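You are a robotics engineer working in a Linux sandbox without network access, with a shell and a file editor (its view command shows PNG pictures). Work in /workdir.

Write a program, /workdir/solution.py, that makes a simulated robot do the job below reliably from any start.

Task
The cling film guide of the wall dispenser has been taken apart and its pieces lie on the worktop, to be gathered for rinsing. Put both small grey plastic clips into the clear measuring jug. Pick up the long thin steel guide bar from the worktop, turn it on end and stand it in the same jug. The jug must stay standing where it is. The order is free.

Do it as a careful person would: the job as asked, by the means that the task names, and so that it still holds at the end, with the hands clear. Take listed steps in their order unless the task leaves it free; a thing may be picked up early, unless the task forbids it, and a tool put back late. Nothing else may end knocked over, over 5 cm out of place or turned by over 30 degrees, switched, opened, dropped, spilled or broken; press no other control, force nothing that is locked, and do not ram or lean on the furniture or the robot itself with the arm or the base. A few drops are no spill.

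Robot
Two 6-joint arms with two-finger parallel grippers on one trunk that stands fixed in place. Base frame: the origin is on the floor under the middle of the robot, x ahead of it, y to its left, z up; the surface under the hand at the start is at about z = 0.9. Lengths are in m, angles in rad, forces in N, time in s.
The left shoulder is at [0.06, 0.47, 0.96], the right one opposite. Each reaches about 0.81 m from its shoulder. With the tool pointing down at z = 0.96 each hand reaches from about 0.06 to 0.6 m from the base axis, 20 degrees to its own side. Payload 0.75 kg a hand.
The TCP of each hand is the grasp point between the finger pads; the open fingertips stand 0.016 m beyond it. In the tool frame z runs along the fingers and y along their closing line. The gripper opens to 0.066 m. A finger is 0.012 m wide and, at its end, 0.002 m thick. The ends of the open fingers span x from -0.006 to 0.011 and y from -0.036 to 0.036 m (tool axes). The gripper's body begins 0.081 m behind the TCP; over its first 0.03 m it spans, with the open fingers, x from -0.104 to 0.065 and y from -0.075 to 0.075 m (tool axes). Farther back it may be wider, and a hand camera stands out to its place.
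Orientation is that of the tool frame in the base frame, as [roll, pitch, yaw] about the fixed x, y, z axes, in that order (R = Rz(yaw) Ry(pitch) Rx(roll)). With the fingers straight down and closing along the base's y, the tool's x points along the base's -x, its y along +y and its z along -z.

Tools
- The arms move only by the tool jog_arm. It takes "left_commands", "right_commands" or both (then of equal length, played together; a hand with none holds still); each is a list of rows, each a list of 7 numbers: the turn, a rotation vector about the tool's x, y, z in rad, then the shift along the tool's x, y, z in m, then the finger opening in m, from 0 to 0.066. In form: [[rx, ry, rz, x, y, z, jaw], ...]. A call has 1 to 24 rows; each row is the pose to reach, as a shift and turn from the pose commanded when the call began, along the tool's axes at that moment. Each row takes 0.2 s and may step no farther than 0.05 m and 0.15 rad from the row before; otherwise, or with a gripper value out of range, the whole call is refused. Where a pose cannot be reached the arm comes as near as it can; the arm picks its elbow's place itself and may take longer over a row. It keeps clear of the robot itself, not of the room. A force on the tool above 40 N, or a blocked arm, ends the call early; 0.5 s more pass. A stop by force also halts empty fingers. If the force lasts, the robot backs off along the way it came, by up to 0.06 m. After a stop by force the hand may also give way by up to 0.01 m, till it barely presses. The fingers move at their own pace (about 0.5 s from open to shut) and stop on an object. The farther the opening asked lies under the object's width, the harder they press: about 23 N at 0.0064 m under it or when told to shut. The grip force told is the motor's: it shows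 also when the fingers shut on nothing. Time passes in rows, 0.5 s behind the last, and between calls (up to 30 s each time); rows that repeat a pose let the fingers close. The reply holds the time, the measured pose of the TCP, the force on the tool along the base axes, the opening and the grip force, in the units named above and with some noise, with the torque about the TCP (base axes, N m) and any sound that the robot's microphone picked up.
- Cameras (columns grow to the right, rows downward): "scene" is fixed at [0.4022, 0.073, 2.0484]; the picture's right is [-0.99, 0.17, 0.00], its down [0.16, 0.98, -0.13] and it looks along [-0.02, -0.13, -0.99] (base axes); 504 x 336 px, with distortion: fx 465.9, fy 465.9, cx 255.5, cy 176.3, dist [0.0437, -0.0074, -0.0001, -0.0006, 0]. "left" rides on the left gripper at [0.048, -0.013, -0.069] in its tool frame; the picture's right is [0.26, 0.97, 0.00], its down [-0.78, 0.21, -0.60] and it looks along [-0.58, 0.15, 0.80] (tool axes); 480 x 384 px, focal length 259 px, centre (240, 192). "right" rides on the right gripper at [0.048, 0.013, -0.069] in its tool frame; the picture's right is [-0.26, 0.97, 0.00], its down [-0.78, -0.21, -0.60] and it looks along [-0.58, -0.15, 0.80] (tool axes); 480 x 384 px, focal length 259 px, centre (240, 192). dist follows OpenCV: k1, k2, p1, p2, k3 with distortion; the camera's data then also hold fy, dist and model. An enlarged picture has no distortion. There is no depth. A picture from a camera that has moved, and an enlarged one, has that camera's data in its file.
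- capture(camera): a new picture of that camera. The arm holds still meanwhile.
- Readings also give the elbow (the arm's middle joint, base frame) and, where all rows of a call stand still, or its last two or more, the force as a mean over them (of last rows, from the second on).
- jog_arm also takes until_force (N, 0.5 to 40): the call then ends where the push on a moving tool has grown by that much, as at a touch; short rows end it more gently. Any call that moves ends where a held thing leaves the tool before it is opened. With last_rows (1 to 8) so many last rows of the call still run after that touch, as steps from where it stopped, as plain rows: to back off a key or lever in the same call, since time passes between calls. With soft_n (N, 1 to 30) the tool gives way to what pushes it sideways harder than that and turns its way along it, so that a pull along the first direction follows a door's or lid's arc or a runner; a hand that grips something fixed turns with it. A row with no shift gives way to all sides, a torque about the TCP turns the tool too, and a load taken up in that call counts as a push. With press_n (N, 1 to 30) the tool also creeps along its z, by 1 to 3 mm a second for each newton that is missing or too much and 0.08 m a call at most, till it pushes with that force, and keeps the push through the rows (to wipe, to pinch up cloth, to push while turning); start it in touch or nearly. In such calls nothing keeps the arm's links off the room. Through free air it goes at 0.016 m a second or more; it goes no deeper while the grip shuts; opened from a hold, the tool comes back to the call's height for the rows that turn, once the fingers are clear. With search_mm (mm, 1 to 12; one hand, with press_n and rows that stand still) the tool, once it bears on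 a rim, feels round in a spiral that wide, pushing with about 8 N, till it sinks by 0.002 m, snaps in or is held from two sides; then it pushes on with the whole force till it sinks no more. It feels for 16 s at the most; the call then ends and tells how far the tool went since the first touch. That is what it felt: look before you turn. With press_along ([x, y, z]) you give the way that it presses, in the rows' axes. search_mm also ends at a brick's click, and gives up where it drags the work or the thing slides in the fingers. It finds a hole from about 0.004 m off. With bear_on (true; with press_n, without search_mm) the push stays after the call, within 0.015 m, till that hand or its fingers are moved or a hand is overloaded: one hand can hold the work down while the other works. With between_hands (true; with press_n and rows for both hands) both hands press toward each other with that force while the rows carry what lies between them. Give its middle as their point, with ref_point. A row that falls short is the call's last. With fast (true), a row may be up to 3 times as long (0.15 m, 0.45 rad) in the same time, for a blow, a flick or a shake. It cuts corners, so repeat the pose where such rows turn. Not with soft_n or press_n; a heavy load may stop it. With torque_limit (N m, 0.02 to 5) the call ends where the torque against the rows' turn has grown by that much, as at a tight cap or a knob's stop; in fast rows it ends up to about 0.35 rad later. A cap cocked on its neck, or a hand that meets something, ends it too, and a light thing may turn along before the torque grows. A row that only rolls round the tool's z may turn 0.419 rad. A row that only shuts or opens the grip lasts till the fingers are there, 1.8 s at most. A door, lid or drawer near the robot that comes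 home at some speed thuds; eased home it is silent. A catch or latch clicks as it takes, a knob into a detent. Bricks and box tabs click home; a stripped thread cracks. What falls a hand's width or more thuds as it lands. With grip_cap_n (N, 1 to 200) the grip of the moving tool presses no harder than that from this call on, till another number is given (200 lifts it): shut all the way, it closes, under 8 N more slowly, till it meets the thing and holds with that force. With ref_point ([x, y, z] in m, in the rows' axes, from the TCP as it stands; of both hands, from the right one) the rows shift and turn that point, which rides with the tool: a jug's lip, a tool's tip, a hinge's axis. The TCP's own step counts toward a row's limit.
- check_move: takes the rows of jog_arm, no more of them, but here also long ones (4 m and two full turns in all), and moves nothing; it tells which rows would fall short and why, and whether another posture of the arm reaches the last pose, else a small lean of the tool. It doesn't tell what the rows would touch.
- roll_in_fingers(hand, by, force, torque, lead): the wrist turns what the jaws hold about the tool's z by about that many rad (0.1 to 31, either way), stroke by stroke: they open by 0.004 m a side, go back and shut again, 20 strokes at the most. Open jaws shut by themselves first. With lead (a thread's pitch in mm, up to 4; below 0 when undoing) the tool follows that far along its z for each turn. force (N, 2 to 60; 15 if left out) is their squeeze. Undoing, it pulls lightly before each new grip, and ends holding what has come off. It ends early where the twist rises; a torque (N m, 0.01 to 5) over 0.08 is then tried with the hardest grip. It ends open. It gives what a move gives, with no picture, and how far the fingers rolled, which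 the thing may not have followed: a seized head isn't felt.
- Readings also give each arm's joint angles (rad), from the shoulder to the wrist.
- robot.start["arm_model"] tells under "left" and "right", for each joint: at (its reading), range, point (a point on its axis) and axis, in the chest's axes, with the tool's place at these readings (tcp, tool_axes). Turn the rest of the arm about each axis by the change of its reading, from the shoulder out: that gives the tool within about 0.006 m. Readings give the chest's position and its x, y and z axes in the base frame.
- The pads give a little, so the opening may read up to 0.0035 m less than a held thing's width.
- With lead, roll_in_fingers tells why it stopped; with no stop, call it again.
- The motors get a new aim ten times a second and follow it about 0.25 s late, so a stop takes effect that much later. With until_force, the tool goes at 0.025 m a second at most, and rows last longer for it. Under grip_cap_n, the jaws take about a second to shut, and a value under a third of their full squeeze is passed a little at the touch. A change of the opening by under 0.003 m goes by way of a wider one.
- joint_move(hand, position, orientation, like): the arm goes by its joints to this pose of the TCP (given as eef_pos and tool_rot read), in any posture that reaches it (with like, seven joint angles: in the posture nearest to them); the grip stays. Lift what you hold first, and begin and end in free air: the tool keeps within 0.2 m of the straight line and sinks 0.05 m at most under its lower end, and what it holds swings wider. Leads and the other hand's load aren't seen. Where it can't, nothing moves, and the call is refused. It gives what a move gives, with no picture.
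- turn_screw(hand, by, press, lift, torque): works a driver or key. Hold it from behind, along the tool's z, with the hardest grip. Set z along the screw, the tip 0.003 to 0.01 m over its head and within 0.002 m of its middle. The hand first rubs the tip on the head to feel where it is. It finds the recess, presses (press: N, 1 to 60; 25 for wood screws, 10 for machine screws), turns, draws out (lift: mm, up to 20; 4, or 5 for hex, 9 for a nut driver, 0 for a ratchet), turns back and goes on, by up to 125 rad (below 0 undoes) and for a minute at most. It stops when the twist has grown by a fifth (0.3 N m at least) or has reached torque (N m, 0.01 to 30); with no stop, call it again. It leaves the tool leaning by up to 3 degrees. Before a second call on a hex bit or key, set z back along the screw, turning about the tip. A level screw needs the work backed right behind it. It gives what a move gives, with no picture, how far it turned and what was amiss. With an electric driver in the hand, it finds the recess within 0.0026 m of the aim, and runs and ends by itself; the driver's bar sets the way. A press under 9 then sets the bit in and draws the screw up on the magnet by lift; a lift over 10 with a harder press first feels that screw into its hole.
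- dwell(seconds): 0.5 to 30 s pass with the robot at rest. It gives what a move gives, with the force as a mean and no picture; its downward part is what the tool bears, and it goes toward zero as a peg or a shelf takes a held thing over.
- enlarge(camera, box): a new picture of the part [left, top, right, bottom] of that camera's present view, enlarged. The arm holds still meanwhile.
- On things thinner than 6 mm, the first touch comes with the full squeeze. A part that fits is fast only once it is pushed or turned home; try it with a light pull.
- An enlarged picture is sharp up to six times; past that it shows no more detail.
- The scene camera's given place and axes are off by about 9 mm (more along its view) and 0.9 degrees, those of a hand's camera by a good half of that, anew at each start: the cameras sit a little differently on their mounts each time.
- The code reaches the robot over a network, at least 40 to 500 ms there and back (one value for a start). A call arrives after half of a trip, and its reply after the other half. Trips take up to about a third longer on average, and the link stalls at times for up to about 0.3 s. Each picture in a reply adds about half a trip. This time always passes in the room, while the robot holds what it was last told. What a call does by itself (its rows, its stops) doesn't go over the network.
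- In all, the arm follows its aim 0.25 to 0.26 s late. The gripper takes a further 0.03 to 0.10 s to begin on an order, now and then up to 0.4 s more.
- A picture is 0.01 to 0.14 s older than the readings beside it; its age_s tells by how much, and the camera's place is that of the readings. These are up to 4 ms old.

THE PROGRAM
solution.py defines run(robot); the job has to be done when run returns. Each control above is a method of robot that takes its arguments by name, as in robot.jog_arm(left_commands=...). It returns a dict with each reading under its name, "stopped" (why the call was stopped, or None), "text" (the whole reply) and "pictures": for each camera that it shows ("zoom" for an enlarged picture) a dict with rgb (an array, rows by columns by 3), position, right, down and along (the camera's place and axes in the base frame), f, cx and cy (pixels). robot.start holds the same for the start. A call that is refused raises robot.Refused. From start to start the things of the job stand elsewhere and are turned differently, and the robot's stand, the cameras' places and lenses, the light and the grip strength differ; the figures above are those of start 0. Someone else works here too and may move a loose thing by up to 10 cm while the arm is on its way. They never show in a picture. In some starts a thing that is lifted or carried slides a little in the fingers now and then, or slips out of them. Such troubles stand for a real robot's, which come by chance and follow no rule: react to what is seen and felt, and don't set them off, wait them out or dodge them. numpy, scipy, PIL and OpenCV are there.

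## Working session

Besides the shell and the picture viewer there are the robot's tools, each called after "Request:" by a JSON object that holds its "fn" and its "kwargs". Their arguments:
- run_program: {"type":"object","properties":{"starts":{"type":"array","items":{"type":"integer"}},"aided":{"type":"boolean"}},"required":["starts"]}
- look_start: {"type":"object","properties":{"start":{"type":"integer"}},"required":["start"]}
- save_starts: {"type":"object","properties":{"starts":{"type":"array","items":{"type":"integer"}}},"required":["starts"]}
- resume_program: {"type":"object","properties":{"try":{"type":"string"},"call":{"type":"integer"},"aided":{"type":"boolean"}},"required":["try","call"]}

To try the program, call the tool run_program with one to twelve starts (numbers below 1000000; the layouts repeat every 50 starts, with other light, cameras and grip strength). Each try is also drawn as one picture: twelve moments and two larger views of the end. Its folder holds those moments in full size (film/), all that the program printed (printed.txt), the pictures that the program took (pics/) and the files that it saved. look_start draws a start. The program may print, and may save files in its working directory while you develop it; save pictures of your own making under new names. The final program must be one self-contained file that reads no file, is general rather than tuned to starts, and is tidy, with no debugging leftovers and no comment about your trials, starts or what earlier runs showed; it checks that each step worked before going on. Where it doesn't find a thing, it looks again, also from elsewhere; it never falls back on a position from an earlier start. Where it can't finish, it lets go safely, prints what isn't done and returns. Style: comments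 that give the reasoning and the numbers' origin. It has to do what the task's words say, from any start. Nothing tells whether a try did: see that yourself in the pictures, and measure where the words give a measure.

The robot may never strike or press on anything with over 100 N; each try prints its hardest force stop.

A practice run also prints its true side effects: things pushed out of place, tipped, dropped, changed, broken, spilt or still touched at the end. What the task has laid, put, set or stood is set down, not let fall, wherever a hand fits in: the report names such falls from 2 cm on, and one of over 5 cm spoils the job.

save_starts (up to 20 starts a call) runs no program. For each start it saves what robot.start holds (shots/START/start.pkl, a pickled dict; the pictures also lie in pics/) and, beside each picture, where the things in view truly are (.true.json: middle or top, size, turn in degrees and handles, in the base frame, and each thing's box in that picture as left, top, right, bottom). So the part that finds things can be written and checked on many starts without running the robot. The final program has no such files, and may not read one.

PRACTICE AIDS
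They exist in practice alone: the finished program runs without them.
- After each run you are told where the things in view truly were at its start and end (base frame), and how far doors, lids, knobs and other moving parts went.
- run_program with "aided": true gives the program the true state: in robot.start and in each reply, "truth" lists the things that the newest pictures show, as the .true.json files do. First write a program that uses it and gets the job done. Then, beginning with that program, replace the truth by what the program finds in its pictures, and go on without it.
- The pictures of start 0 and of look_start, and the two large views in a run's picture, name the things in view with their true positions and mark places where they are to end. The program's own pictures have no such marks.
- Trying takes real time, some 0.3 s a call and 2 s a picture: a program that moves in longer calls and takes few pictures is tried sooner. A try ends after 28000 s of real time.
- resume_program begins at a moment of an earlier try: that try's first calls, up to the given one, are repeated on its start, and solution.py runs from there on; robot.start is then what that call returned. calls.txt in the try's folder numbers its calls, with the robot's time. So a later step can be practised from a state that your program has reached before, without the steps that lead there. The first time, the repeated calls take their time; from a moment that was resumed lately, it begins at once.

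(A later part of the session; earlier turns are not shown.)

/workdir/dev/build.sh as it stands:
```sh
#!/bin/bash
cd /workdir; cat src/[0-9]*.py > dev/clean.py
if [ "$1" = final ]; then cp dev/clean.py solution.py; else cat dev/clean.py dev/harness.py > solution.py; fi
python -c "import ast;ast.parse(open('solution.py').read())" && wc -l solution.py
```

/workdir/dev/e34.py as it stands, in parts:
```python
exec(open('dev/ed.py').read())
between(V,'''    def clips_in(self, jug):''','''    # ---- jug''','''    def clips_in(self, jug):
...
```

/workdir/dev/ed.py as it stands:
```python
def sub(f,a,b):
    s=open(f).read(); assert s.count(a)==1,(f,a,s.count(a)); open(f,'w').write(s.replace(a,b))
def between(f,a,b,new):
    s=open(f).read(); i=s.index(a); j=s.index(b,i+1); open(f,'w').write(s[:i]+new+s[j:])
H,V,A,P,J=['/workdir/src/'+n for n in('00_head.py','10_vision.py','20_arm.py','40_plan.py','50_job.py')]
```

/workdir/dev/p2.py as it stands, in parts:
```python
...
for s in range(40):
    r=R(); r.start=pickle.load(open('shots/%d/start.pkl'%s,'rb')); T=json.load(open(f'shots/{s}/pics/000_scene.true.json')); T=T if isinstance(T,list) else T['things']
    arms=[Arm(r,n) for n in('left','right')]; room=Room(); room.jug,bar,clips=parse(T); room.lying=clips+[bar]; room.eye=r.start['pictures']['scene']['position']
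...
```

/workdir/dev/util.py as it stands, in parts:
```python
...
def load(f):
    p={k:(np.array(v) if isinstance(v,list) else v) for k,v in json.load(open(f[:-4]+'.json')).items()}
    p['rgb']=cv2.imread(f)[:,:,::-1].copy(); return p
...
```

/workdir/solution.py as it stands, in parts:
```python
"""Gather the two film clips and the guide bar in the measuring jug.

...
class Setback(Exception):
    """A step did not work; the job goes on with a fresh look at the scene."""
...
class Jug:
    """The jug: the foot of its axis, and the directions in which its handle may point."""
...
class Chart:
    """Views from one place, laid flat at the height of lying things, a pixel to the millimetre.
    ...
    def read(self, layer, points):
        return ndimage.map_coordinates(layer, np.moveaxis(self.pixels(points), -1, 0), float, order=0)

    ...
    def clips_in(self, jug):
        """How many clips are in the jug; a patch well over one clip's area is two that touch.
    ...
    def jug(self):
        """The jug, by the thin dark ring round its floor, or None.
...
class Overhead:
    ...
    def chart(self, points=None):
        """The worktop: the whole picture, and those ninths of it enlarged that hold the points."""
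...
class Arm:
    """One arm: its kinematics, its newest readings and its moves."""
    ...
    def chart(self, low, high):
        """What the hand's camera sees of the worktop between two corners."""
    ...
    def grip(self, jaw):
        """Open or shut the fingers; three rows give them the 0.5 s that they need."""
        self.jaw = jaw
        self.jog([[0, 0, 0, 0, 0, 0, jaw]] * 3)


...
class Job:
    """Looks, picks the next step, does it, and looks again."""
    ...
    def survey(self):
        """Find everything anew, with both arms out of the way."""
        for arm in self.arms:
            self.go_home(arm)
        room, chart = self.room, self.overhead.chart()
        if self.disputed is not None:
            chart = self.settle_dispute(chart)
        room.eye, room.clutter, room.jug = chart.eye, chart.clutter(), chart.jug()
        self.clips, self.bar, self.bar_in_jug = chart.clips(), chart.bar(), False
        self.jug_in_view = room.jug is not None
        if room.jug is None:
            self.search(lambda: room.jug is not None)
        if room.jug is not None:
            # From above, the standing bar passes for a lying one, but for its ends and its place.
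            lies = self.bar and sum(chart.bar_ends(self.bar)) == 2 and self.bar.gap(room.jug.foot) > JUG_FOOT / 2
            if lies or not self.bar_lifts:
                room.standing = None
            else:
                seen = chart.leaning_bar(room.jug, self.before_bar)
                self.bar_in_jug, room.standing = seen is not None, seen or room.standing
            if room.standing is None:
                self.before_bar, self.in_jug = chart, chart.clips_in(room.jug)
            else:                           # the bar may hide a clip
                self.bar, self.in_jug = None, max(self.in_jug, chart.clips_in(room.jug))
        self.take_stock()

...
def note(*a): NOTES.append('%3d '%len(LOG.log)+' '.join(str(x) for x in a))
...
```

```bash
cd /workdir && cat > dev/e35.py <<'E'
exec(open('dev/ed.py').read())
sub(J,'''            else:                           # the bar may hide a clip
                self.bar, self.in_jug = None, max(self.in_jug, chart.clips_in(room.jug))
''','''            else:                           # the bar may hide a clip, or make one look like two
                self.bar, self.in_jug = None, max(self.in_jug, min(chart.clips_in(room.jug), self.dropped_in))
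''')
E
python dev/e35.py; python - <<'E'
import json
K={}
for s,f in zip(range(34,40),'ABCDEF'):
    T=json.load(open(f'shots/{s}/pics/000_scene.true.json')); T=T if isinstance(T,list) else T['things']
    K[f]=[o['centre'][:2] for o in T if o['name']=='measuring jug'][0]
open('dev/faults.py','w').write('''
KEYS=%r
DONE=set()
def fault(f):
    j=[o['centre'][:2] for o in LOG.start['truth'] if o['name']=='measuring jug'][0]
    return np.linalg.norm(np.subtract(j,KEYS[f]))<0.002
def once(f,tag):
    if fault(f) and tag not in DONE: DONE.add(tag); note('  FAULT',f,tag); return True
_jm=Job.jug_moved
def jm(self,*a):
    r=_jm(self,*a)
    if once('A',LOG.tag): self.room.jug=Jug(self.room.jug.foot+[0.0,-0.07,0],self.room.jug.handles)
    if LOG.tag=='put_in_jug' and once('E','drop'):
        arm=[x for x in self.arms if x.load is not None][0]; arm.grip(0.04); arm.grip(0.0)
    return r
Job.jug_moved=jm
_hf=Chart.held_foot
def hf(self,*a):
    if fault('B') and JOB.bar_lifts<2: return None
    return _hf(self,*a)
Chart.held_foot=hf
_td=Arm.touch_down
def td(self,low):
    if self.load is not None and self.load.length>0.1 and once('C','abort'): raise Setback('injected')
    return _td(self,low)
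Arm.touch_down=td
_sw=Arm.swing
def sw(self,*a):
    if self.load is not None and self.load.length>0.1 and once('D','drop'): self.grip(0.04); self.grip(0.0)
    return _sw(self,*a)
Arm.swing=sw
_run2=run
def run(robot):
    DONE.clear(); _run2(robot)
'''%K); print(K)
E
dev/build.sh; cat dev/faults.py >> solution.py
```

```text
{'A': [0.55, -0.067], 'B': [0.457, -0.044], 'C': [0.591, -0.183], 'D': [0.464, -0.088], 'E': [0.535, -0.118], 'F': [0.687, -0.15]}
1586 solution.py
```

Request:
{"fn": "run_program", "kwargs": {"starts": [34,35,36,37,38,39], "aided": true}}

```text
start 34: the program ran to its end; ended at 200 s after 166 calls; force stops 0; side effects: none; picture: runs/017_start34/film.png
truly, at the start (base frame, m): film clip middle [0.309, -0.033, 0.907], turned -165.0 degrees; measuring jug middle [0.55, -0.067, 0.972], turned -65.0 degrees; film clip middle [0.262, -0.089, 0.907], turned 70.0 degrees; guide bar middle [0.358, 0.06, 0.907], turned 91.0 degrees; lid middle [0.59, 0.45, 0.959], turned -84.0 degrees; food box middle [0.59, 0.45, 0.93], turned -84.0 degrees; cherry tomato middle [0.594, -0.341, 0.922], turned -10.0 degrees; cherry tomato middle [0.61, -0.368, 0.922], turned -90.0 degrees; cereal bowl middle [0.61, -0.35, 0.934], turned -90.0 degrees; tomato middle [0.63, -0.56, 0.931], turned -90.0 degrees; side plate middle [0.62, -0.57, 0.91], turned -70.0 degrees; bread roll middle [0.59, 0.27, 0.923]; cherry tomato middle [0.626, -0.341, 0.922], turned -50.0 degrees
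truly, at the end (base frame, m): measuring jug middle [0.549, -0.068, 0.972], turned -65.0 degrees; film clip middle [0.535, -0.037, 0.911], turned 13.0 degrees; guide bar middle [0.491, -0.078, 1.058], turned 23.0 degrees; lid middle [0.59, 0.45, 0.959], turned -84.0 degrees; food box middle [0.59, 0.45, 0.93], turned -84.0 degrees; cherry tomato middle [0.594, -0.341, 0.922], turned -10.0 degrees; cherry tomato middle [0.61, -0.368, 0.922], turned -90.0 degrees; cereal bowl middle [0.61, -0.35, 0.934], turned -90.0 degrees; tomato middle [0.63, -0.56, 0.931], turned -90.0 degrees; side plate middle [0.62, -0.57, 0.91], turned -70.0 degrees; bread roll middle [0.59, 0.27, 0.923]; cherry tomato middle [0.626, -0.341, 0.922], turned -50.0 degrees
truly, parts that move: film clip's sprung half turns from -6 (shut) to 28 (open) degrees: -6 at the start, -6 to -6 on the way, -6 at the end; film clip's sprung half turns from -6 (shut) to 28 (open) degrees: -6 at the start, -6 to -6 on the way, -6 at the end; top right kitchen unit drawer slides from 0 (shut) to 575 (open) mm: 0 at the start, 0 to 0 on the way, 0 at the end; film clip's sprung half turns from -6 (shut) to 28 (open) degrees: -6.1 at the start, -6.1 to -6.1 on the way, -6.1 at the end; film clip's sprung half turns from -6 (shut) to 28 (open) degrees: -6.1 at the start, -6.1 to -6.1 on the way, -6.1 at the end; film clip's sprung half turns from -6 (shut) to 28 (open) degrees: -6.1 at the start, -6.1 to -6.1 on the way, -6.1 at the end; film clip's sprung half turns from -6 (shut) to 28 (open) degrees: -6.1 at the start, -6.1 to -6.1 on the way, -6.1 at the end; film clip's sprung half turns from -6 (shut) to 28 (open) degrees: -6.1 at the start, -6.1 to -6.1 on the way, -6.1 at the end
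setback: the right hand does not find the thing where it lay
done: both clips and the bar are in the jug

start 35: the program ran to its end; ended at 388 s after 276 calls; force stops 0; side effects: none; picture: runs/017_start35/film.png
truly, at the start (base frame, m): film clip middle [0.414, 0.067, 0.907], turned -12.0 degrees; measuring jug middle [0.457, -0.044, 0.972], turned 83.0 degrees; film clip middle [0.282, -0.048, 0.907], turned -144.0 degrees; guide bar middle [0.36, 0.06, 0.907], turned -90.0 degrees; lid middle [0.59, 0.55, 0.959], turned -84.0 degrees; food box middle [0.59, 0.55, 0.93], turned -84.0 degrees; bread roll middle [0.59, 0.37, 0.923]; tomato middle [0.63, -0.46, 0.931], turned -90.0 degrees; side plate middle [0.62, -0.47, 0.91], turned -70.0 degrees; cherry tomato middle [0.61, -0.268, 0.922], turned -90.0 degrees; cherry tomato middle [0.594, -0.241, 0.922], turned -10.0 degrees; cereal bowl middle [0.61, -0.25, 0.934], turned -90.0 degrees
truly, at the end (base frame, m): film clip middle [0.471, -0.087, 0.912], turned 95.0 degrees; measuring jug middle [0.457, -0.045, 0.972], turned 83.0 degrees; film clip middle [0.444, -0.074, 0.91], turned 94.0 degrees; guide bar middle [0.446, -0.003, 1.059], turned -78.0 degrees; lid middle [0.59, 0.55, 0.959], turned -84.0 degrees; food box middle [0.59, 0.55, 0.93], turned -84.0 degrees; bread roll middle [0.59, 0.37, 0.923]; tomato middle [0.63, -0.46, 0.931], turned -90.0 degrees; side plate middle [0.62, -0.47, 0.91], turned -70.0 degrees; cherry tomato middle [0.61, -0.268, 0.922], turned -90.0 degrees; cherry tomato middle [0.594, -0.241, 0.922], turned -10.0 degrees; cereal bowl middle [0.61, -0.25, 0.934], turned -90.0 degrees
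truly, parts that move: film clip's sprung half turns from -6 (shut) to 28 (open) degrees: -6 at the start, -6 to -6 on the way, -6 at the end; film clip's sprung half turns from -6 (shut) to 28 (open) degrees: -6 at the start, -6 to -6 on the way, -6 at the end; top right kitchen unit drawer slides from 0 (shut) to 575 (open) mm: 0 at the start, 0 to 0 on the way, 0 at the end; second right kitchen unit drawer slides from 0 (shut) to 575 (open) mm: 0 at the start, 0 to 0 on the way, 0 at the end; film clip's sprung half turns from -6 (shut) to 28 (open) degrees: -6 at the start, -6 to -6 on the way, -6 at the end; film clip's sprung half turns from -6 (shut) to 28 (open) degrees: -6.1 at the start, -6.1 to -6.1 on the way, -6.1 at the end; film clip's sprung half turns from -6 (shut) to 28 (open) degrees: -6.1 at the start, -6.1 to -6.1 on the way, -6.1 at the end; film clip's sprung half turns from -6 (shut) to 28 (open) degrees: -6.1 at the start, -6.1 to -6.1 on the way, -6.1 at the end
setback: the right hand does not find the thing where it lay
setback: the hand and the scene camera disagree about a clip's place
setback: the bar's foot is not where it should be
done: both clips and the bar are in the jug

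start 36: the program ran to its end; ended at 405 s after 265 calls; force stops 0; side effects: none; picture: runs/017_start36/film.png
truly, at the start (base frame, m): film clip middle [0.304, 0.122, 0.907], turned -22.0 degrees; measuring jug middle [0.591, -0.183, 0.972], turned -100.0 degrees; film clip middle [0.374, -0.131, 0.907], turned -52.0 degrees; guide bar middle [0.363, -0.029, 0.907], turned -173.0 degrees; lid middle [0.59, 0.4, 0.959], turned -84.0 degrees; food box middle [0.59, 0.4, 0.93], turned -84.0 degrees; cherry tomato middle [0.594, -0.391, 0.922], turned -10.0 degrees; cereal bowl middle [0.61, -0.4, 0.934], turned -90.0 degrees; cherry tomato middle [0.61, -0.418, 0.922], turned -90.0 degrees; cherry tomato middle [0.626, -0.391, 0.922], turned -50.0 degrees; film clip's sprung half middle [0.366, -0.137, 0.908], turned to -6.0 degrees (shut -6.0, open 28.0); tomato middle [0.63, -0.61, 0.931], turned -90.0 degrees; side plate middle [0.62, -0.62, 0.91], turned -70.0 degrees; film clip's sprung half middle [0.301, 0.113, 0.908], turned to -6.0 degrees (shut -6.0, open 28.0); sponge middle [0.62, 0.66, 0.916]; top left kitchen unit drawer middle [0.521, 0.395, 0.777], slid to 0.0 (shut 0.0, open 0.575)
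truly, at the end (base frame, m): measuring jug middle [0.591, -0.183, 0.972], turned -99.0 degrees; guide bar middle [0.552, -0.206, 1.059], turned -132.0 degrees; lid middle [0.59, 0.4, 0.959], turned -84.0 degrees; food box middle [0.59, 0.4, 0.93], turned -84.0 degrees; cherry tomato middle [0.594, -0.391, 0.922], turned -10.0 degrees; cereal bowl middle [0.61, -0.4, 0.934], turned -90.0 degrees; cherry tomato middle [0.61, -0.418, 0.922], turned -90.0 degrees; cherry tomato middle [0.626, -0.391, 0.922], turned -50.0 degrees; tomato middle [0.63, -0.61, 0.931], turned -90.0 degrees; side plate middle [0.62, -0.62, 0.91], turned -70.0 degrees; sponge middle [0.62, 0.66, 0.916]; top left kitchen unit drawer middle [0.521, 0.395, 0.777], slid to 0.0 (shut 0.0, open 0.575); bread roll middle [0.59, 0.22, 0.923]
truly, parts that move: film clip's sprung half turns from -6 (shut) to 28 (open) degrees: -6 at the start, -6 to -6 on the way, -6 at the end; film clip's sprung half turns from -6 (shut) to 28 (open) degrees: -6 at the start, -6 to -6 on the way, -6 at the end; top left kitchen unit drawer slides from 0 (shut) to 575 (open) mm: 0 at the start, 0 to 0 on the way, 0 at the end; top right kitchen unit drawer slides from 0 (shut) to 575 (open) mm: 0 at the start, 0 to 0 on the way, 0 at the end; second right kitchen unit drawer slides from 0 (shut) to 575 (open) mm: 0 at the start, 0 to 0 on the way, 0 at the end; film clip's sprung half turns from -6 (shut) to 28 (open) degrees: -6 at the start, -6 to -6 on the way, -6 at the end; film clip's sprung half turns from -6 (shut) to 28 (open) degrees: -6 at the start, -6 to -6 on the way, -6 at the end; film clip's sprung half turns from -6 (shut) to 28 (open) degrees: -6.1 at the start, -6.1 to -6.1 on the way, -6.1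 at the end
setback: the right hand does not find the thing where it lay
setback: injected
done: both clips and the bar are in the jug

start 37: the program ran to its end; ended at 271 s after 188 calls; force stops 0; side effects: none; picture: runs/017_start37/film.png
truly, at the start (base frame, m): film clip middle [0.336, 0.038, 0.907], turned 44.0 degrees; measuring jug middle [0.464, -0.088, 0.972], turned 96.0 degrees; film clip middle [0.27, -0.122, 0.907], turned -156.0 degrees; guide bar middle [0.374, -0.06, 0.907], turned -90.0 degrees; lid middle [0.59, 0.45, 0.959], turned -84.0 degrees; food box middle [0.59, 0.45, 0.93], turned -84.0 degrees; cherry tomato middle [0.594, -0.341, 0.922], turned -10.0 degrees; cherry tomato middle [0.61, -0.368, 0.922], turned -90.0 degrees; cereal bowl middle [0.61, -0.35, 0.934], turned -90.0 degrees; tomato middle [0.63, -0.56, 0.931], turned -90.0 degrees; side plate middle [0.62, -0.57, 0.91], turned -70.0 degrees; bread roll middle [0.59, 0.27, 0.923]; cherry tomato middle [0.626, -0.341, 0.922], turned -50.0 degrees; film clip's sprung half middle [0.267, -0.113, 0.908], turned to -6.0 degrees (shut -6.0, open 28.0); top left kitchen unit drawer middle [0.521, 0.445, 0.777], slid to 0.0 (shut 0.0, open 0.575)
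truly, at the end (base frame, m): measuring jug middle [0.464, -0.089, 0.972], turned 96.0 degrees; film clip middle [0.505, -0.102, 0.912], turned 92.0 degrees; guide bar middle [0.456, -0.047, 1.058], turned -81.0 degrees; lid middle [0.59, 0.45, 0.959], turned -84.0 degrees; food box middle [0.59, 0.45, 0.93], turned -84.0 degrees; cherry tomato middle [0.594, -0.341, 0.922], turned -10.0 degrees; cherry tomato middle [0.61, -0.368, 0.922], turned -90.0 degrees; cereal bowl middle [0.61, -0.35, 0.934], turned -90.0 degrees; tomato middle [0.63, -0.56, 0.931], turned -90.0 degrees; side plate middle [0.62, -0.57, 0.91], turned -70.0 degrees; cherry tomato middle [0.626, -0.341, 0.922], turned -50.0 degrees; bread roll middle [0.59, 0.27, 0.923]; top left kitchen unit drawer middle [0.521, 0.445, 0.777], slid to 0.0 (shut 0.0, open 0.575)
truly, parts that move: film clip's sprung half turns from -6 (shut) to 28 (open) degrees: -6 at the start, -6 to -6 on the way, -6 at the end; top left kitchen unit drawer slides from 0 (shut) to 575 (open) mm: 0 at the start, 0 to 0 on the way, 0 at the end; film clip's sprung half turns from -6 (shut) to 28 (open) degrees: -6 at the start, -6 to -6 on the way, -6 at the end; film clip's sprung half turns from -6 (shut) to 28 (open) degrees: -6 at the start, -6 to -6 on the way, -6 at the end; top right kitchen unit drawer slides from 0 (shut) to 575 (open) mm: 0 at the start, 0 to 0 on the way, 0 at the end; second right kitchen unit drawer slides from 0 (shut) to 575 (open) mm: 0 at the start, 0 to 0 on the way, 0 at the end; film clip's sprung half turns from -6 (shut) to 28 (open) degrees: -6.1 at the start, -6.1 to -6.1 on the way, -6.1 at the end; film clip's sprung half turns from -6 (shut) to 28 (open) degrees: -6.1 at the start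, -6.1 to -6.1 on the way, -6.1 at the end
setback: the left hand lost what it held
done: both clips and the bar are in the jug

start 38: the program ran to its end; ended at 248 s after 192 calls; force stops 0; side effects: none; picture: runs/017_start38/film.png
truly, at the start (base frame, m): film clip middle [0.404, -0.027, 0.907], turned -18.0 degrees; measuring jug middle [0.535, -0.118, 0.972], turned 59.0 degrees; film clip middle [0.286, -0.233, 0.907], turned -76.0 degrees; guide bar middle [0.36, -0.09, 0.907], turned -90.0 degrees; film clip's sprung half middle [0.277, -0.235, 0.908], turned to -6.0 degrees (shut -6.0, open 28.0); lid middle [0.59, 0.4, 0.959], turned -84.0 degrees; food box middle [0.59, 0.4, 0.93], turned -84.0 degrees; cherry tomato middle [0.594, -0.391, 0.922], turned -10.0 degrees; cereal bowl middle [0.61, -0.4, 0.934], turned -90.0 degrees; cherry tomato middle [0.61, -0.418, 0.922], turned -90.0 degrees; cherry tomato middle [0.626, -0.391, 0.922], turned -50.0 degrees; tomato middle [0.63, -0.61, 0.931], turned -90.0 degrees; side plate middle [0.62, -0.62, 0.91], turned -70.0 degrees; sponge middle [0.62, 0.66, 0.916]; bread roll middle [0.59, 0.22, 0.923]
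truly, at the end (base frame, m): measuring jug middle [0.534, -0.119, 0.972], turned 59.0 degrees; film clip middle [0.558, -0.125, 0.913], turned -78.0 degrees; guide bar middle [0.469, -0.151, 1.067], turned -163.0 degrees; lid middle [0.59, 0.4, 0.959], turned -84.0 degrees; food box middle [0.59, 0.4, 0.93], turned -84.0 degrees; cherry tomato middle [0.594, -0.391, 0.922], turned -10.0 degrees; cereal bowl middle [0.61, -0.4, 0.934], turned -90.0 degrees; cherry tomato middle [0.61, -0.418, 0.922], turned -90.0 degrees; cherry tomato middle [0.626, -0.391, 0.922], turned -50.0 degrees; tomato middle [0.63, -0.61, 0.931], turned -90.0 degrees; side plate middle [0.62, -0.62, 0.91], turned -70.0 degrees; sponge middle [0.62, 0.66, 0.916]
truly, parts that move: film clip's sprung half turns from -6 (shut) to 28 (open) degrees: -6 at the start, -6 to -6 on the way, -6 at the end; film clip's sprung half turns from -6 (shut) to 28 (open) degrees: -6 at the start, -6 to -6 on the way, -6 at the end; film clip's sprung half turns from -6 (shut) to 28 (open) degrees: -6 at the start, -6 to -6 on the way, -6 at the end; film clip's sprung half turns from -6 (shut) to 28 (open) degrees: -6 at the start, -6 to -6 on the way, -6 at the end; film clip's sprung half turns from -6 (shut) to 28 (open) degrees: -6 at the start, -6 to -6 on the way, -6 at the end; top right kitchen unit drawer slides from 0 (shut) to 575 (open) mm: 0 at the start, 0 to 0 on the way, 0 at the end; film clip's sprung half turns from -6 (shut) to 28 (open) degrees: -6.1 at the start, -6.1 to -6.1 on the way, -6.1 at the end; film clip's sprung half turns from -6 (shut) to 28 (open) degrees: -6.1 at the start, -6.1 to -6.1 on the way, -6.1 at the end
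setback: the right hand does not find the thing where it lay
setback: the right hand lost what it held
done: both clips and the bar are in the jug

start 39: the program ran to its end; ended at 193 s after 107 calls; force stops 0; side effects: none; picture: runs/017_start39/film.png
truly, at the start (base frame, m): measuring jug middle [0.687, -0.15, 0.972], turned 38.0 degrees; film clip middle [0.519, -0.052, 0.907], turned -110.0 degrees; guide bar middle [0.448, -0.131, 0.907], turned 87.0 degrees; film clip's sprung half middle [0.457, 0.145, 0.908], turned to -6.0 degrees (shut -6.0, open 28.0)
truly, at the end (base frame, m): measuring jug middle [0.685, -0.15, 0.972], turned 37.0 degrees; film clip middle [0.659, -0.193, 0.91], turned -27.0 degrees; guide bar middle [0.617, -0.166, 1.058], turned 1.0 degrees; film clip's sprung half middle [0.457, 0.145, 0.908], turned to -6.0 degrees (shut -6.0, open 28.0)
truly, parts that move: film clip's sprung half turns from -6 (shut) to 28 (open) degrees: -6 at the start, -6 to -6 on the way, -6 at the end; film clip's sprung half turns from -6 (shut) to 28 (open) degrees: -6 at the start, -6 to -6 on the way, -6 at the end; film clip's sprung half turns from -6 (shut) to 28 (open) degrees: -6 at the start, -6 to -6 on the way, -6 at the end; top right kitchen unit drawer slides from 0 (shut) to 575 (open) mm: 0 at the start, 0 to 0 on the way, 0 at the end; second right kitchen unit drawer slides from 0 (shut) to 575 (open) mm: 0 at the start, 0 to 0 on the way, 0 at the end; film clip's sprung half turns from -6 (shut) to 28 (open) degrees: -6.1 at the start, -6.1 to -6.1 on the way, -6.1 at the end; film clip's sprung half turns from -6 (shut) to 28 (open) degrees: -6.1 at the start, -6.1 to -6.1 on the way,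 -6.1 at the end; film clip's sprung half turns from -6 (shut) to 28 (open) degrees: -6.1 at the start, -6.1 to -6.1 on the way, -6.1 at the end
not done: 1 of the 2 clips seen in the jug
```

```bash
cd /workdir; cut -c1-190 runs/017_start39/notes.txt | grep -v "sight shift\|touch True\|width"; for s in 34 35 36 37 38; do echo "== $s"; cut -c1-120 runs/017_start$s/notes.txt | grep "FAULT\|MOVED\|AT FLOOR\|LAY\|SEARCH\|STOP\|reach"; done
```

```text
 10 SURVEY jug [663, -145] [-13, 13] bar [436, -118] [-12, 13] clips [[502, -37], [440, 166]] true [[515, -51, 907]] shift [0, 0] in 0 standing False
 10 TAKE clip right [502, -37] [  0. -22.   0.] 0.0 0.038 cost 1.5
 24 PUT_IN_JUG
 37   ! heard: thud
 51 SURVEY jug [672, -156] [-4, 2] bar [446, -128] [-2, 3] clips [[449, 155]] true [[658, -196, 910]] shift [9, -11] in 1 standing False
 51 TAKE bar right [446, -128] [180.  25.   0.] -0.03 0.038 cost 0.1
 68 STAND_IN_JUG
 79   foot seen off [2, 5] true off [-2, 5, 2]
 93   AT FLOOR foot(side,lat,z) [-15, 2, 4] rim r 31 lean 18
108 SURVEY jug [671, -156] [-3, 2] bar None None clips [[449, 155]] true [[453, 150, 907], [657, -196, 910]] shift [9, -11] in 1 standing True
== 34
 26   FAULT A put_in_jug
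 31   JUG MOVED [547, -56, 900]
128   FAULT A stand_in_jug
137   JUG MOVED [547, -56, 900]
154   AT FLOOR foot(side,lat,z) [-17, 2, 4] rim r 29 lean 18
== 35
194 LAY_DOWN
201   AT FLOOR foot(side,lat,z) [-120, 121, -12] rim r 1381 lean 84
263   AT FLOOR foot(side,lat,z) [-23, -10, 5] rim r 32 lean 21
== 36
119 SEARCH
171   FAULT C abort
172 LAY_DOWN
179   AT FLOOR foot(side,lat,z) [-354, -261, 4] rim r 7740 lean 89
194 SEARCH
250   AT FLOOR foot(side,lat,z) [-25, -8, 4] rim r 22 lean 18
== 37
111   FAULT D drop
175   AT FLOOR foot(side,lat,z) [-9, -2, 3] rim r 37 lean 18
== 38
 41   FAULT E drop
179   AT FLOOR foot(side,lat,z) [-11, 6, 4] rim r 28 lean 15
```

View /workdir/runs/017_start39/film.png

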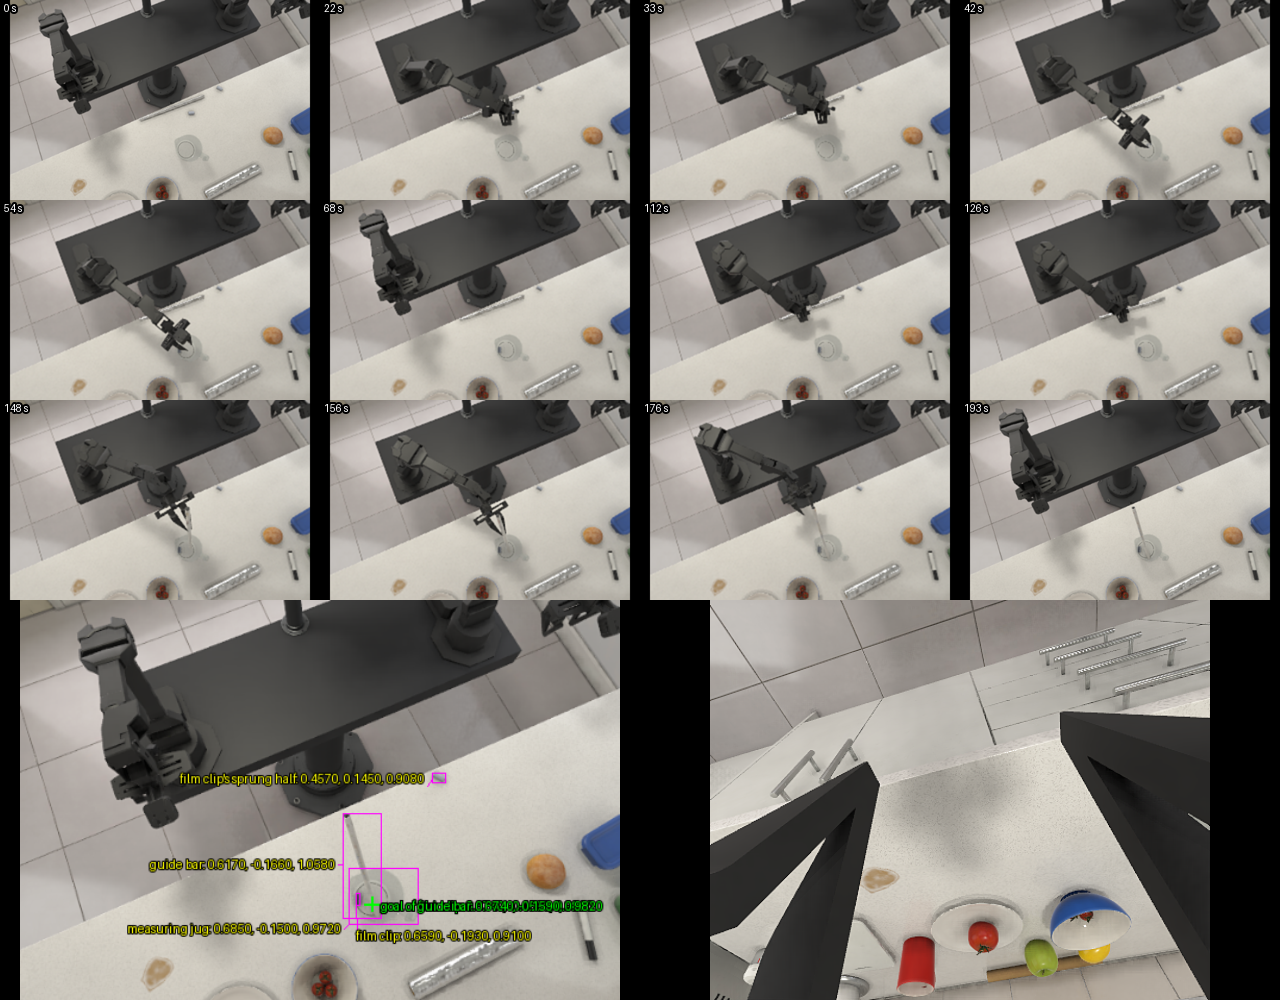

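```bash
cd /workdir && ls && ls dev src && wc -l src/*.py && cat src/40_plan.py
```

```text
dev
pics
runs
shots
solution.py
src
start0
dev:
aided_full.py
aided_job.py
base.py
build.sh
calls.py
clean.py
e30.py
e31.py
e32.py
e33.py
e34.py
e35.py
ed.py
exp2.py
exp3.py
exp4.py
faults.py
feet.pkl
feet.py
harness.py
kin.py
lib.py
m.png
m0.png
mkfoot.py
mont.py
n.sh
n2.sh
p2.py
p5.py
plan_test.py
sights.py
t1.py
t2.py
t3.py
t4.py
t5.py
util.py
v1.py
v10.py
v11.py
v12.py
v13.py
v14.py
v15.py
v16.py
v17.py
v18.py
v2.py
v20.py
v21.py
v22.py
v23.py
v24.py
v25.py
v3.py
v4.py
v5.py
v6.py
v7.py
v8.py
v9.py

src:
00_head.py
10_vision.py
20_arm.py
40_plan.py
50_job.py
  162 src/00_head.py
  422 src/10_vision.py
  208 src/20_arm.py
  274 src/40_plan.py
  432 src/50_job.py
 1498 total

# ---------------------------------------------------------------- planning

class Room:
    """What the hands must keep off."""

    def __init__(self):
        self.jug = None
        self.standing = None                # the bar, once it leans in the jug
        self.lying = []                     # clips and bar on the worktop
        self.front = np.inf                 # the least x at which the worktop is known to be
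        self.eye = None                     # the scene camera's place
        self.clutter = None                 # distance of points from everything else on it

    def gap(self, points):
        """Least distance of the points from the tall things."""
        gap = 1.0 if self.jug is None else self.jug.gap(points).min()
        if self.standing is not None:       # it may have rolled along the rim
            gap = min(gap, self.standing.gap(points).min() - 0.01)
        if self.clutter is not None:
            gap = min(gap, self.clutter(points).min())
        return gap


def clearances(arm, q, room):
    """How far the hand, the forearm and the load are, at joint angles q, from the tall things,
    from the low ones (the foil roll is 0.04 m thick), from the robot itself, and from the
    dispenser's open lid, which hangs over the back of the worktop."""
    pose, elbow = arm.forward(q)
    wrist = pose[0] - pose[1][:, 2] * arm.hand
    points = np.vstack([placed(hand_points(max(arm.jaw, 0.02)), pose), np.linspace(elbow, wrist, 8) - 0.035 * UP])
    own = 1.0
    if arm.load is not None:
        load = arm.load.carried(pose).points()
        points = np.vstack([points, load])
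        own = min(off_segment(load, elbow, wrist).min() - 0.03,
                  off_segment(load, arm.shoulder, elbow).min() - 0.04, load[:, 0].min() - 0.08)
    lid = np.maximum(0.72 - points[:, 0], 1.24 - points[:, 2]).min()
    return room.gap(points), points[:, 2].min() - TOP - 0.04, own, lid


def shortfall(arm, stations, room, wanted):
    """By how much a joint path misses the wanted clearance.

    Its ends may have less; away from them it has to gain a fifth of the way that it has gone.
    """
    path = np.vstack([np.linspace(a, b, 2 + int(np.abs(b - a).max() / 0.04))
                      for a, b in zip([arm.joints] + stations, stations)])
    gaps = np.array([clearances(arm, q, room) for q in path])
    places = np.array([arm.forward(q)[0][0] for q in path])
    near_ends = [gaps[end] - 0.003 + np.linalg.norm(places - places[end], axis=1)[:, None] / 5 for end in (0, -1)]
    return (np.minimum(wanted, np.minimum(*near_ends)) - gaps).max()


def route(arm, goal, room):
    """Joint stations to the goal: straight if that is clear, else with the arm raised or drawn back.

    Clear is 0.045 m: 0.02 for the error of a thing's place, the rest for the arm's sag, its
    own errors and its cutting of corners.
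    """
    start, options, tried = arm.joints, [[goal]], []
    for lift, fold in product((0.15, 0.3, 0.5, 0.8), (0.0, 0.3, -0.25)):
        up = np.array([0, -lift, fold * lift * 2, 0, 0, 0])
        options += [[start + part * (goal - start) + up, goal] for part in (0.5, 0.2, 0.8)]
        options.append([start + up, goal + up, goal])
    for far in (0.04, 0.08, 0.12):
        back = arm.solve(shifted(arm.pose, -far * arm.pose[1][:, 2]))
        options += [] if back is None else [[back, goal]]
    for stations in options:
        if all(arm.solve(arm.forward(q)[0], 0.008) is not None for q in stations[:-1]):
            tried.append((shortfall(arm, stations, room, 0.045), stations))
            if tried[-1][0] <= 0:
                return stations
    _, stations = min(tried, key=lambda option: option[0])
    if shortfall(arm, stations, room, 0.012) > 0.004:
        raise Setback("no clear way for the %s arm" % arm.name)
    return stations


class Grasp:
    """A way to take a lying thing from above, given relative to the thing.

    yaw: of the tool's x against the thing's axis; pitch: lean of the tool toward its x;
    roll: lean toward one finger; offset: of the grip from the thing's middle, along its axis.
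    """

    def __init__(self, yaw, pitch, roll, offset, jaw):
        self.yaw, self.pitch, self.roll, self.offset, self.jaw = yaw, pitch, roll, offset, jaw
        self.cost = 0.0

    def pose(self, thing):
        axes = frame(-UP, heading(bearing(thing.axis) + self.yaw)) @ turn(0, self.roll) @ turn(1, -self.pitch)
        return thing.middle + thing.axis * self.offset - axes @ PAD, axes

    def way_in(self, thing):
        """Poses from which the hand looks at the thing, from afar and from close by, and the grip."""
        grip = self.pose(thing)
        return [shifted(grip, -0.08 * grip[1][:, 2] + 0.02 * UP), shifted(grip, 0.03 * UP), grip]


def tight_spots(arm, grasp, thing, room, others):
    """What the tight spots of a grasp cost; infinite if it is out of reach or strikes something."""
    poses = grasp.way_in(thing)
    chain = arm.solve_all(poses)
    if chain is None:
        return np.inf
    hand = hand_points(grasp.jaw)
    gap = min(room.gap(placed(hand, pose)) for pose in poses[1:])
    gap = min(gap, room.gap(placed(hand_points(JAW_OPEN), poses[0])))
    body = placed(hand[hand[:, 2] < -0.03], poses[-1])
    if gap < 0.004 or body[:, 2].min() < TOP + 0.016:
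        return np.inf
    fingers = placed(hand[hand[:, 2] > -0.03], poses[-1])
    beside = min([other.gap(fingers).min() for other in others], default=1.0)
    return 150 * max(0, 0.03 - gap) + 500 * max(0, 0.007 - beside) + 3 * (beside < 0.001) + 0.1 * abs(chain[0][5])


def ranked(arm, grasps, thing, room):
    """Those of the grasps that the arm can make, the best first."""
    others = [other for other in room.lying if other is not thing]
    for grasp in grasps:
        grasp.cost += tight_spots(arm, grasp, thing, room, others)
    return sorted((grasp for grasp in grasps if grasp.cost < np.inf), key=lambda grasp: grasp.cost)


def clip_grasps(arm, clip, room):
    """The grasps of a clip that this arm can make, the best first.

    Best is across the tube with the tool upright.  Leaning along the tube does little harm; a
    lean toward one finger lifts the other off the tube, and an askew grip must turn the clip.
    """
    found = []
    for quarter, skew, pitch, roll, play in product(range(4), (0, -18, 18), (0, 12, 24, 33, -12, -22),
                                                    (0, -10, 10), (0.022, 0.013)):
        endwise = quarter % 2
        grasp = Grasp((90 * quarter + skew) * DEG, pitch * DEG, roll * DEG, 0.0,
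                      play + (CLIP_LENGTH if endwise else 2 * CLIP_RADIUS))
        grasp.cost = 2.5 * endwise + abs(skew) / 15 + (pitch / 20) ** 2 + abs(roll) / 10 + 0.02 / play - 0.9
        found.append(grasp)
    return ranked(arm, found, clip, room)


def clip_release(arm, room):
    """The cost and the poses over and in the jug's mouth for letting a clip go, or None.

    The hand is wider than the jug, so only the fingers fit in: as deep as leaves 0.017 m all
    round, which covers the errors of the jug's place and of the hand's.  The farther the jug,
    the more the tool must lean, and the less deep it gets.
    """
    jug, hand, best = room.jug, hand_points(0.03), None
    outward = bearing(jug.foot - arm.shoulder)
    for side, lean, spin, past in product((0, -20, 20), range(10, 86, 5), (0, 140, -140), (0.01, -0.002, -0.014)):
        way = heading(outward + side * DEG)
        axes = frame(way * np.sin(lean * DEG) - UP * np.cos(lean * DEG), -way) @ turn(2, spin * DEG)
        at_rim = (jug.foot + way * past + UP * JUG_HEIGHT - axes @ PAD, axes)
        for height in np.arange(0.05, -0.07, -0.005):
            pose, over = shifted(at_rim, height * UP), shifted(at_rim, max(height + 0.015, 0.04) * UP)
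            if arm.solve_all([over, pose]) is None:
                continue
            if room.gap(placed(hand, pose)) < 0.017:
                break
            cost = 30 * height + 400 * max(0, height - 0.015) + abs(side) / 200 + abs(spin) / 500 + 10 * abs(past)
            if best is None or cost < best[0]:
                higher = shifted(over, 0.02 * UP)
                best = cost, over if arm.solve(higher) is None else higher, pose
    return best


def bar_way(jug, held, azimuth, spin):
    """Poses that stand the held bar in the jug: over it, in its mouth, low in it, on its floor.

    `held` is the bar in the tool frame, its axis from foot to top.  The bar ends leaning toward
    `azimuth`, with the hand turned round it by `spin` from its lower side.  Left alone it comes
    to rest at 32 degrees, its foot at the far wall.  It is brought to 18, with the foot 0.016 m
    past the middle, which keeps 0.018 m from both the wall and the rim.
    """
    side = heading(azimuth)
    in_tool = frame(held.axis, np.array([0.0, 0.0, -1.0]))
    axes = frame(side * np.sin(18 * DEG) + UP * np.cos(18 * DEG), side) @ turn(2, spin) @ in_tool.T
    feet = (0.0, JUG_HEIGHT + 0.055), (0.0, JUG_HEIGHT - 0.03), (-0.016, 0.045), (-0.016, JUG_FLOOR + 0.003)
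    return [(jug.foot + side * out + UP * height - axes @ held.ends()[0], axes) for out, height in feet]


def backed_off(arm, pose):
    """The hand drawn back from a bar that it let go, as far as the arm's folding allows.

    Tipping to its rest, the bar sinks 0.045 m in between the fingers, and 0.07 if it stood
    8 degrees steeper than reckoned; 0.13 m leaves room to swing away even then.
    """
    poses = [shifted(pose, -far * pose[1][:, 2] + 0.01 * UP) for far in (0.13, 0.115, 0.1, 0.085)]
    return next((back for back in poses if arm.solve(back) is not None), poses[-1])


def hiding(held, pose, room):
    """How far the hand reaches into the scene camera's view of the bar's last 0.04 m."""
    foot = held.carried(pose).ends()[0]
    hand = cast(placed(hand_points(0.02), pose), room.eye, foot[2])
    return max(0.0, 0.04 - np.linalg.norm(hand - foot, axis=1).min())


def showing_pose(arm, over, room, chart, failed):
    """A pose level with `over` and near it, in which the scene camera sees the bar's foot before
    0.05 m of bare worktop; not near those in `failed`.  The arm errs much the same in both."""
    bare, options = chart.bare(room.jug), []
    for shift in np.vstack([np.zeros(3)] + [circle(out, 0.0) for out in (0.02, 0.04, 0.06, 0.09, 0.12)]):
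        pose = shifted(over, shift)
        q = arm.solve(pose)
        if q is not None and min(clearances(arm, q, room)) > 0.025:
            lacking = np.maximum(0, [0.05, 0.03, 0.015] - chart.read(bare, arm.load.carried(pose).points()[:9:4]))
            again = sum(np.linalg.norm(pose[0] - other[0]) < 0.05 for other in failed)
            options.append((np.linalg.norm(shift) + lacking @ [4, 2, 1] + 6 * hiding(arm.load, pose, room) + again, pose))
    return min(options, key=lambda option: option[0], default=(0, over))[1]


def bar_stand(arm, held, room, near):
    """The cost, azimuth and spin of the best way to stand the bar in the jug, or None."""
    hand, best = hand_points(0.045), None
    inward = bearing(arm.shoulder - room.jug.foot)
    for side, spin in product((0, -20, 20, -40, 40, -60, 60), (0, -15, 15, -30, 30)):
        poses = bar_way(room.jug, held, inward + side * DEG, spin * DEG)
        poses.append(backed_off(arm, poses[-1]))
        chain = arm.solve_all(poses)
        if chain is None:
            continue
        points = np.vstack([placed(hand, pose) for pose in poses[2:]])
        gap = min(room.gap(points), points[:, 2].min() - TOP - 0.02)
        cramped = 0.13 - np.linalg.norm(poses[-1][0] - poses[-2][0])
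        cost = (abs(spin) / 20 + abs(side) / 60 + 150 * max(0, 0.025 - gap) + 40 * cramped
                + 40 * hiding(held, poses[0], room) + 0.3 * np.abs(chain[0] - near)[3:].sum()
                + 4 * max(0, 0.55 - min(q[4] for q in chain)))
        if gap > 0.008 and (best is None or cost < best[0]):
            best = cost, inward + side * DEG, spin * DEG
    return best


def upright(held):
    """The held bar with its axis from foot to top; the top is on the hand camera's side."""
    return Rod(held.middle, held.axis * np.sign(held.axis[0]), held.length, held.radius)


def bar_grasps(arm, bar, room):
    """The grasps of the bar that this arm can make, the best first.

    The tool leans toward the bar's future top: the bar's lean in the jug then leaves the hand
    about level, clear of jug and worktop.  The grip is a little above the middle, so that the
    bar hangs foot down and the fingers stay well over the rim.
    """
    found = []
    for end, pitch, roll, offset in product((1, -1), (25, 32, 15), (0, -8, 8, -15, 15), (0.03, 0.05, 0.075)):
        grasp = Grasp(0.0 if end > 0 else np.pi, pitch * DEG, roll * DEG, end * offset, 0.038)
        grasp.cost = abs(pitch - 25) / 15 + (roll / 10) ** 2 + (offset - 0.03) * 50
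        found.append(grasp)
    return ranked(arm, found, bar, room)


def resting_place(arm, grasp, thing, room, takers=()):
    """Where this grasp can lay a thing down on free worktop, as a Rod; None if nowhere.

    Places in reach of both arms come first; each of `takers` must have a good grasp there.
    """
    others = [other for other in room.lying if other is not thing]
    places = sorted(product(np.arange(0.27, 0.6, 0.03), np.arange(-0.3, 0.31, 0.03)),
                    key=lambda place: place[0] + 1.5 * abs(place[1]))
    for place, yaw in product(places, np.arange(0, 360, 22.5) * DEG):
        laid = Rod([*place, LYING], heading(yaw), thing.length, thing.radius)
        points = laid.points()
        # No nearer the edge than things have lain, and with room for the next grasp's fingers.
        if (points[:, 0].min() < room.front + 0.005 or room.gap(points) < 0.05
                or any(other.gap(points).min() < 0.04 for other in others)):
            continue
        if tight_spots(arm, grasp, laid, room, others) < 1 and all(
                any(g.cost < 2.5 for g in clip_grasps(taker, laid, room)) for taker in takers):
            return laid
    return None
```

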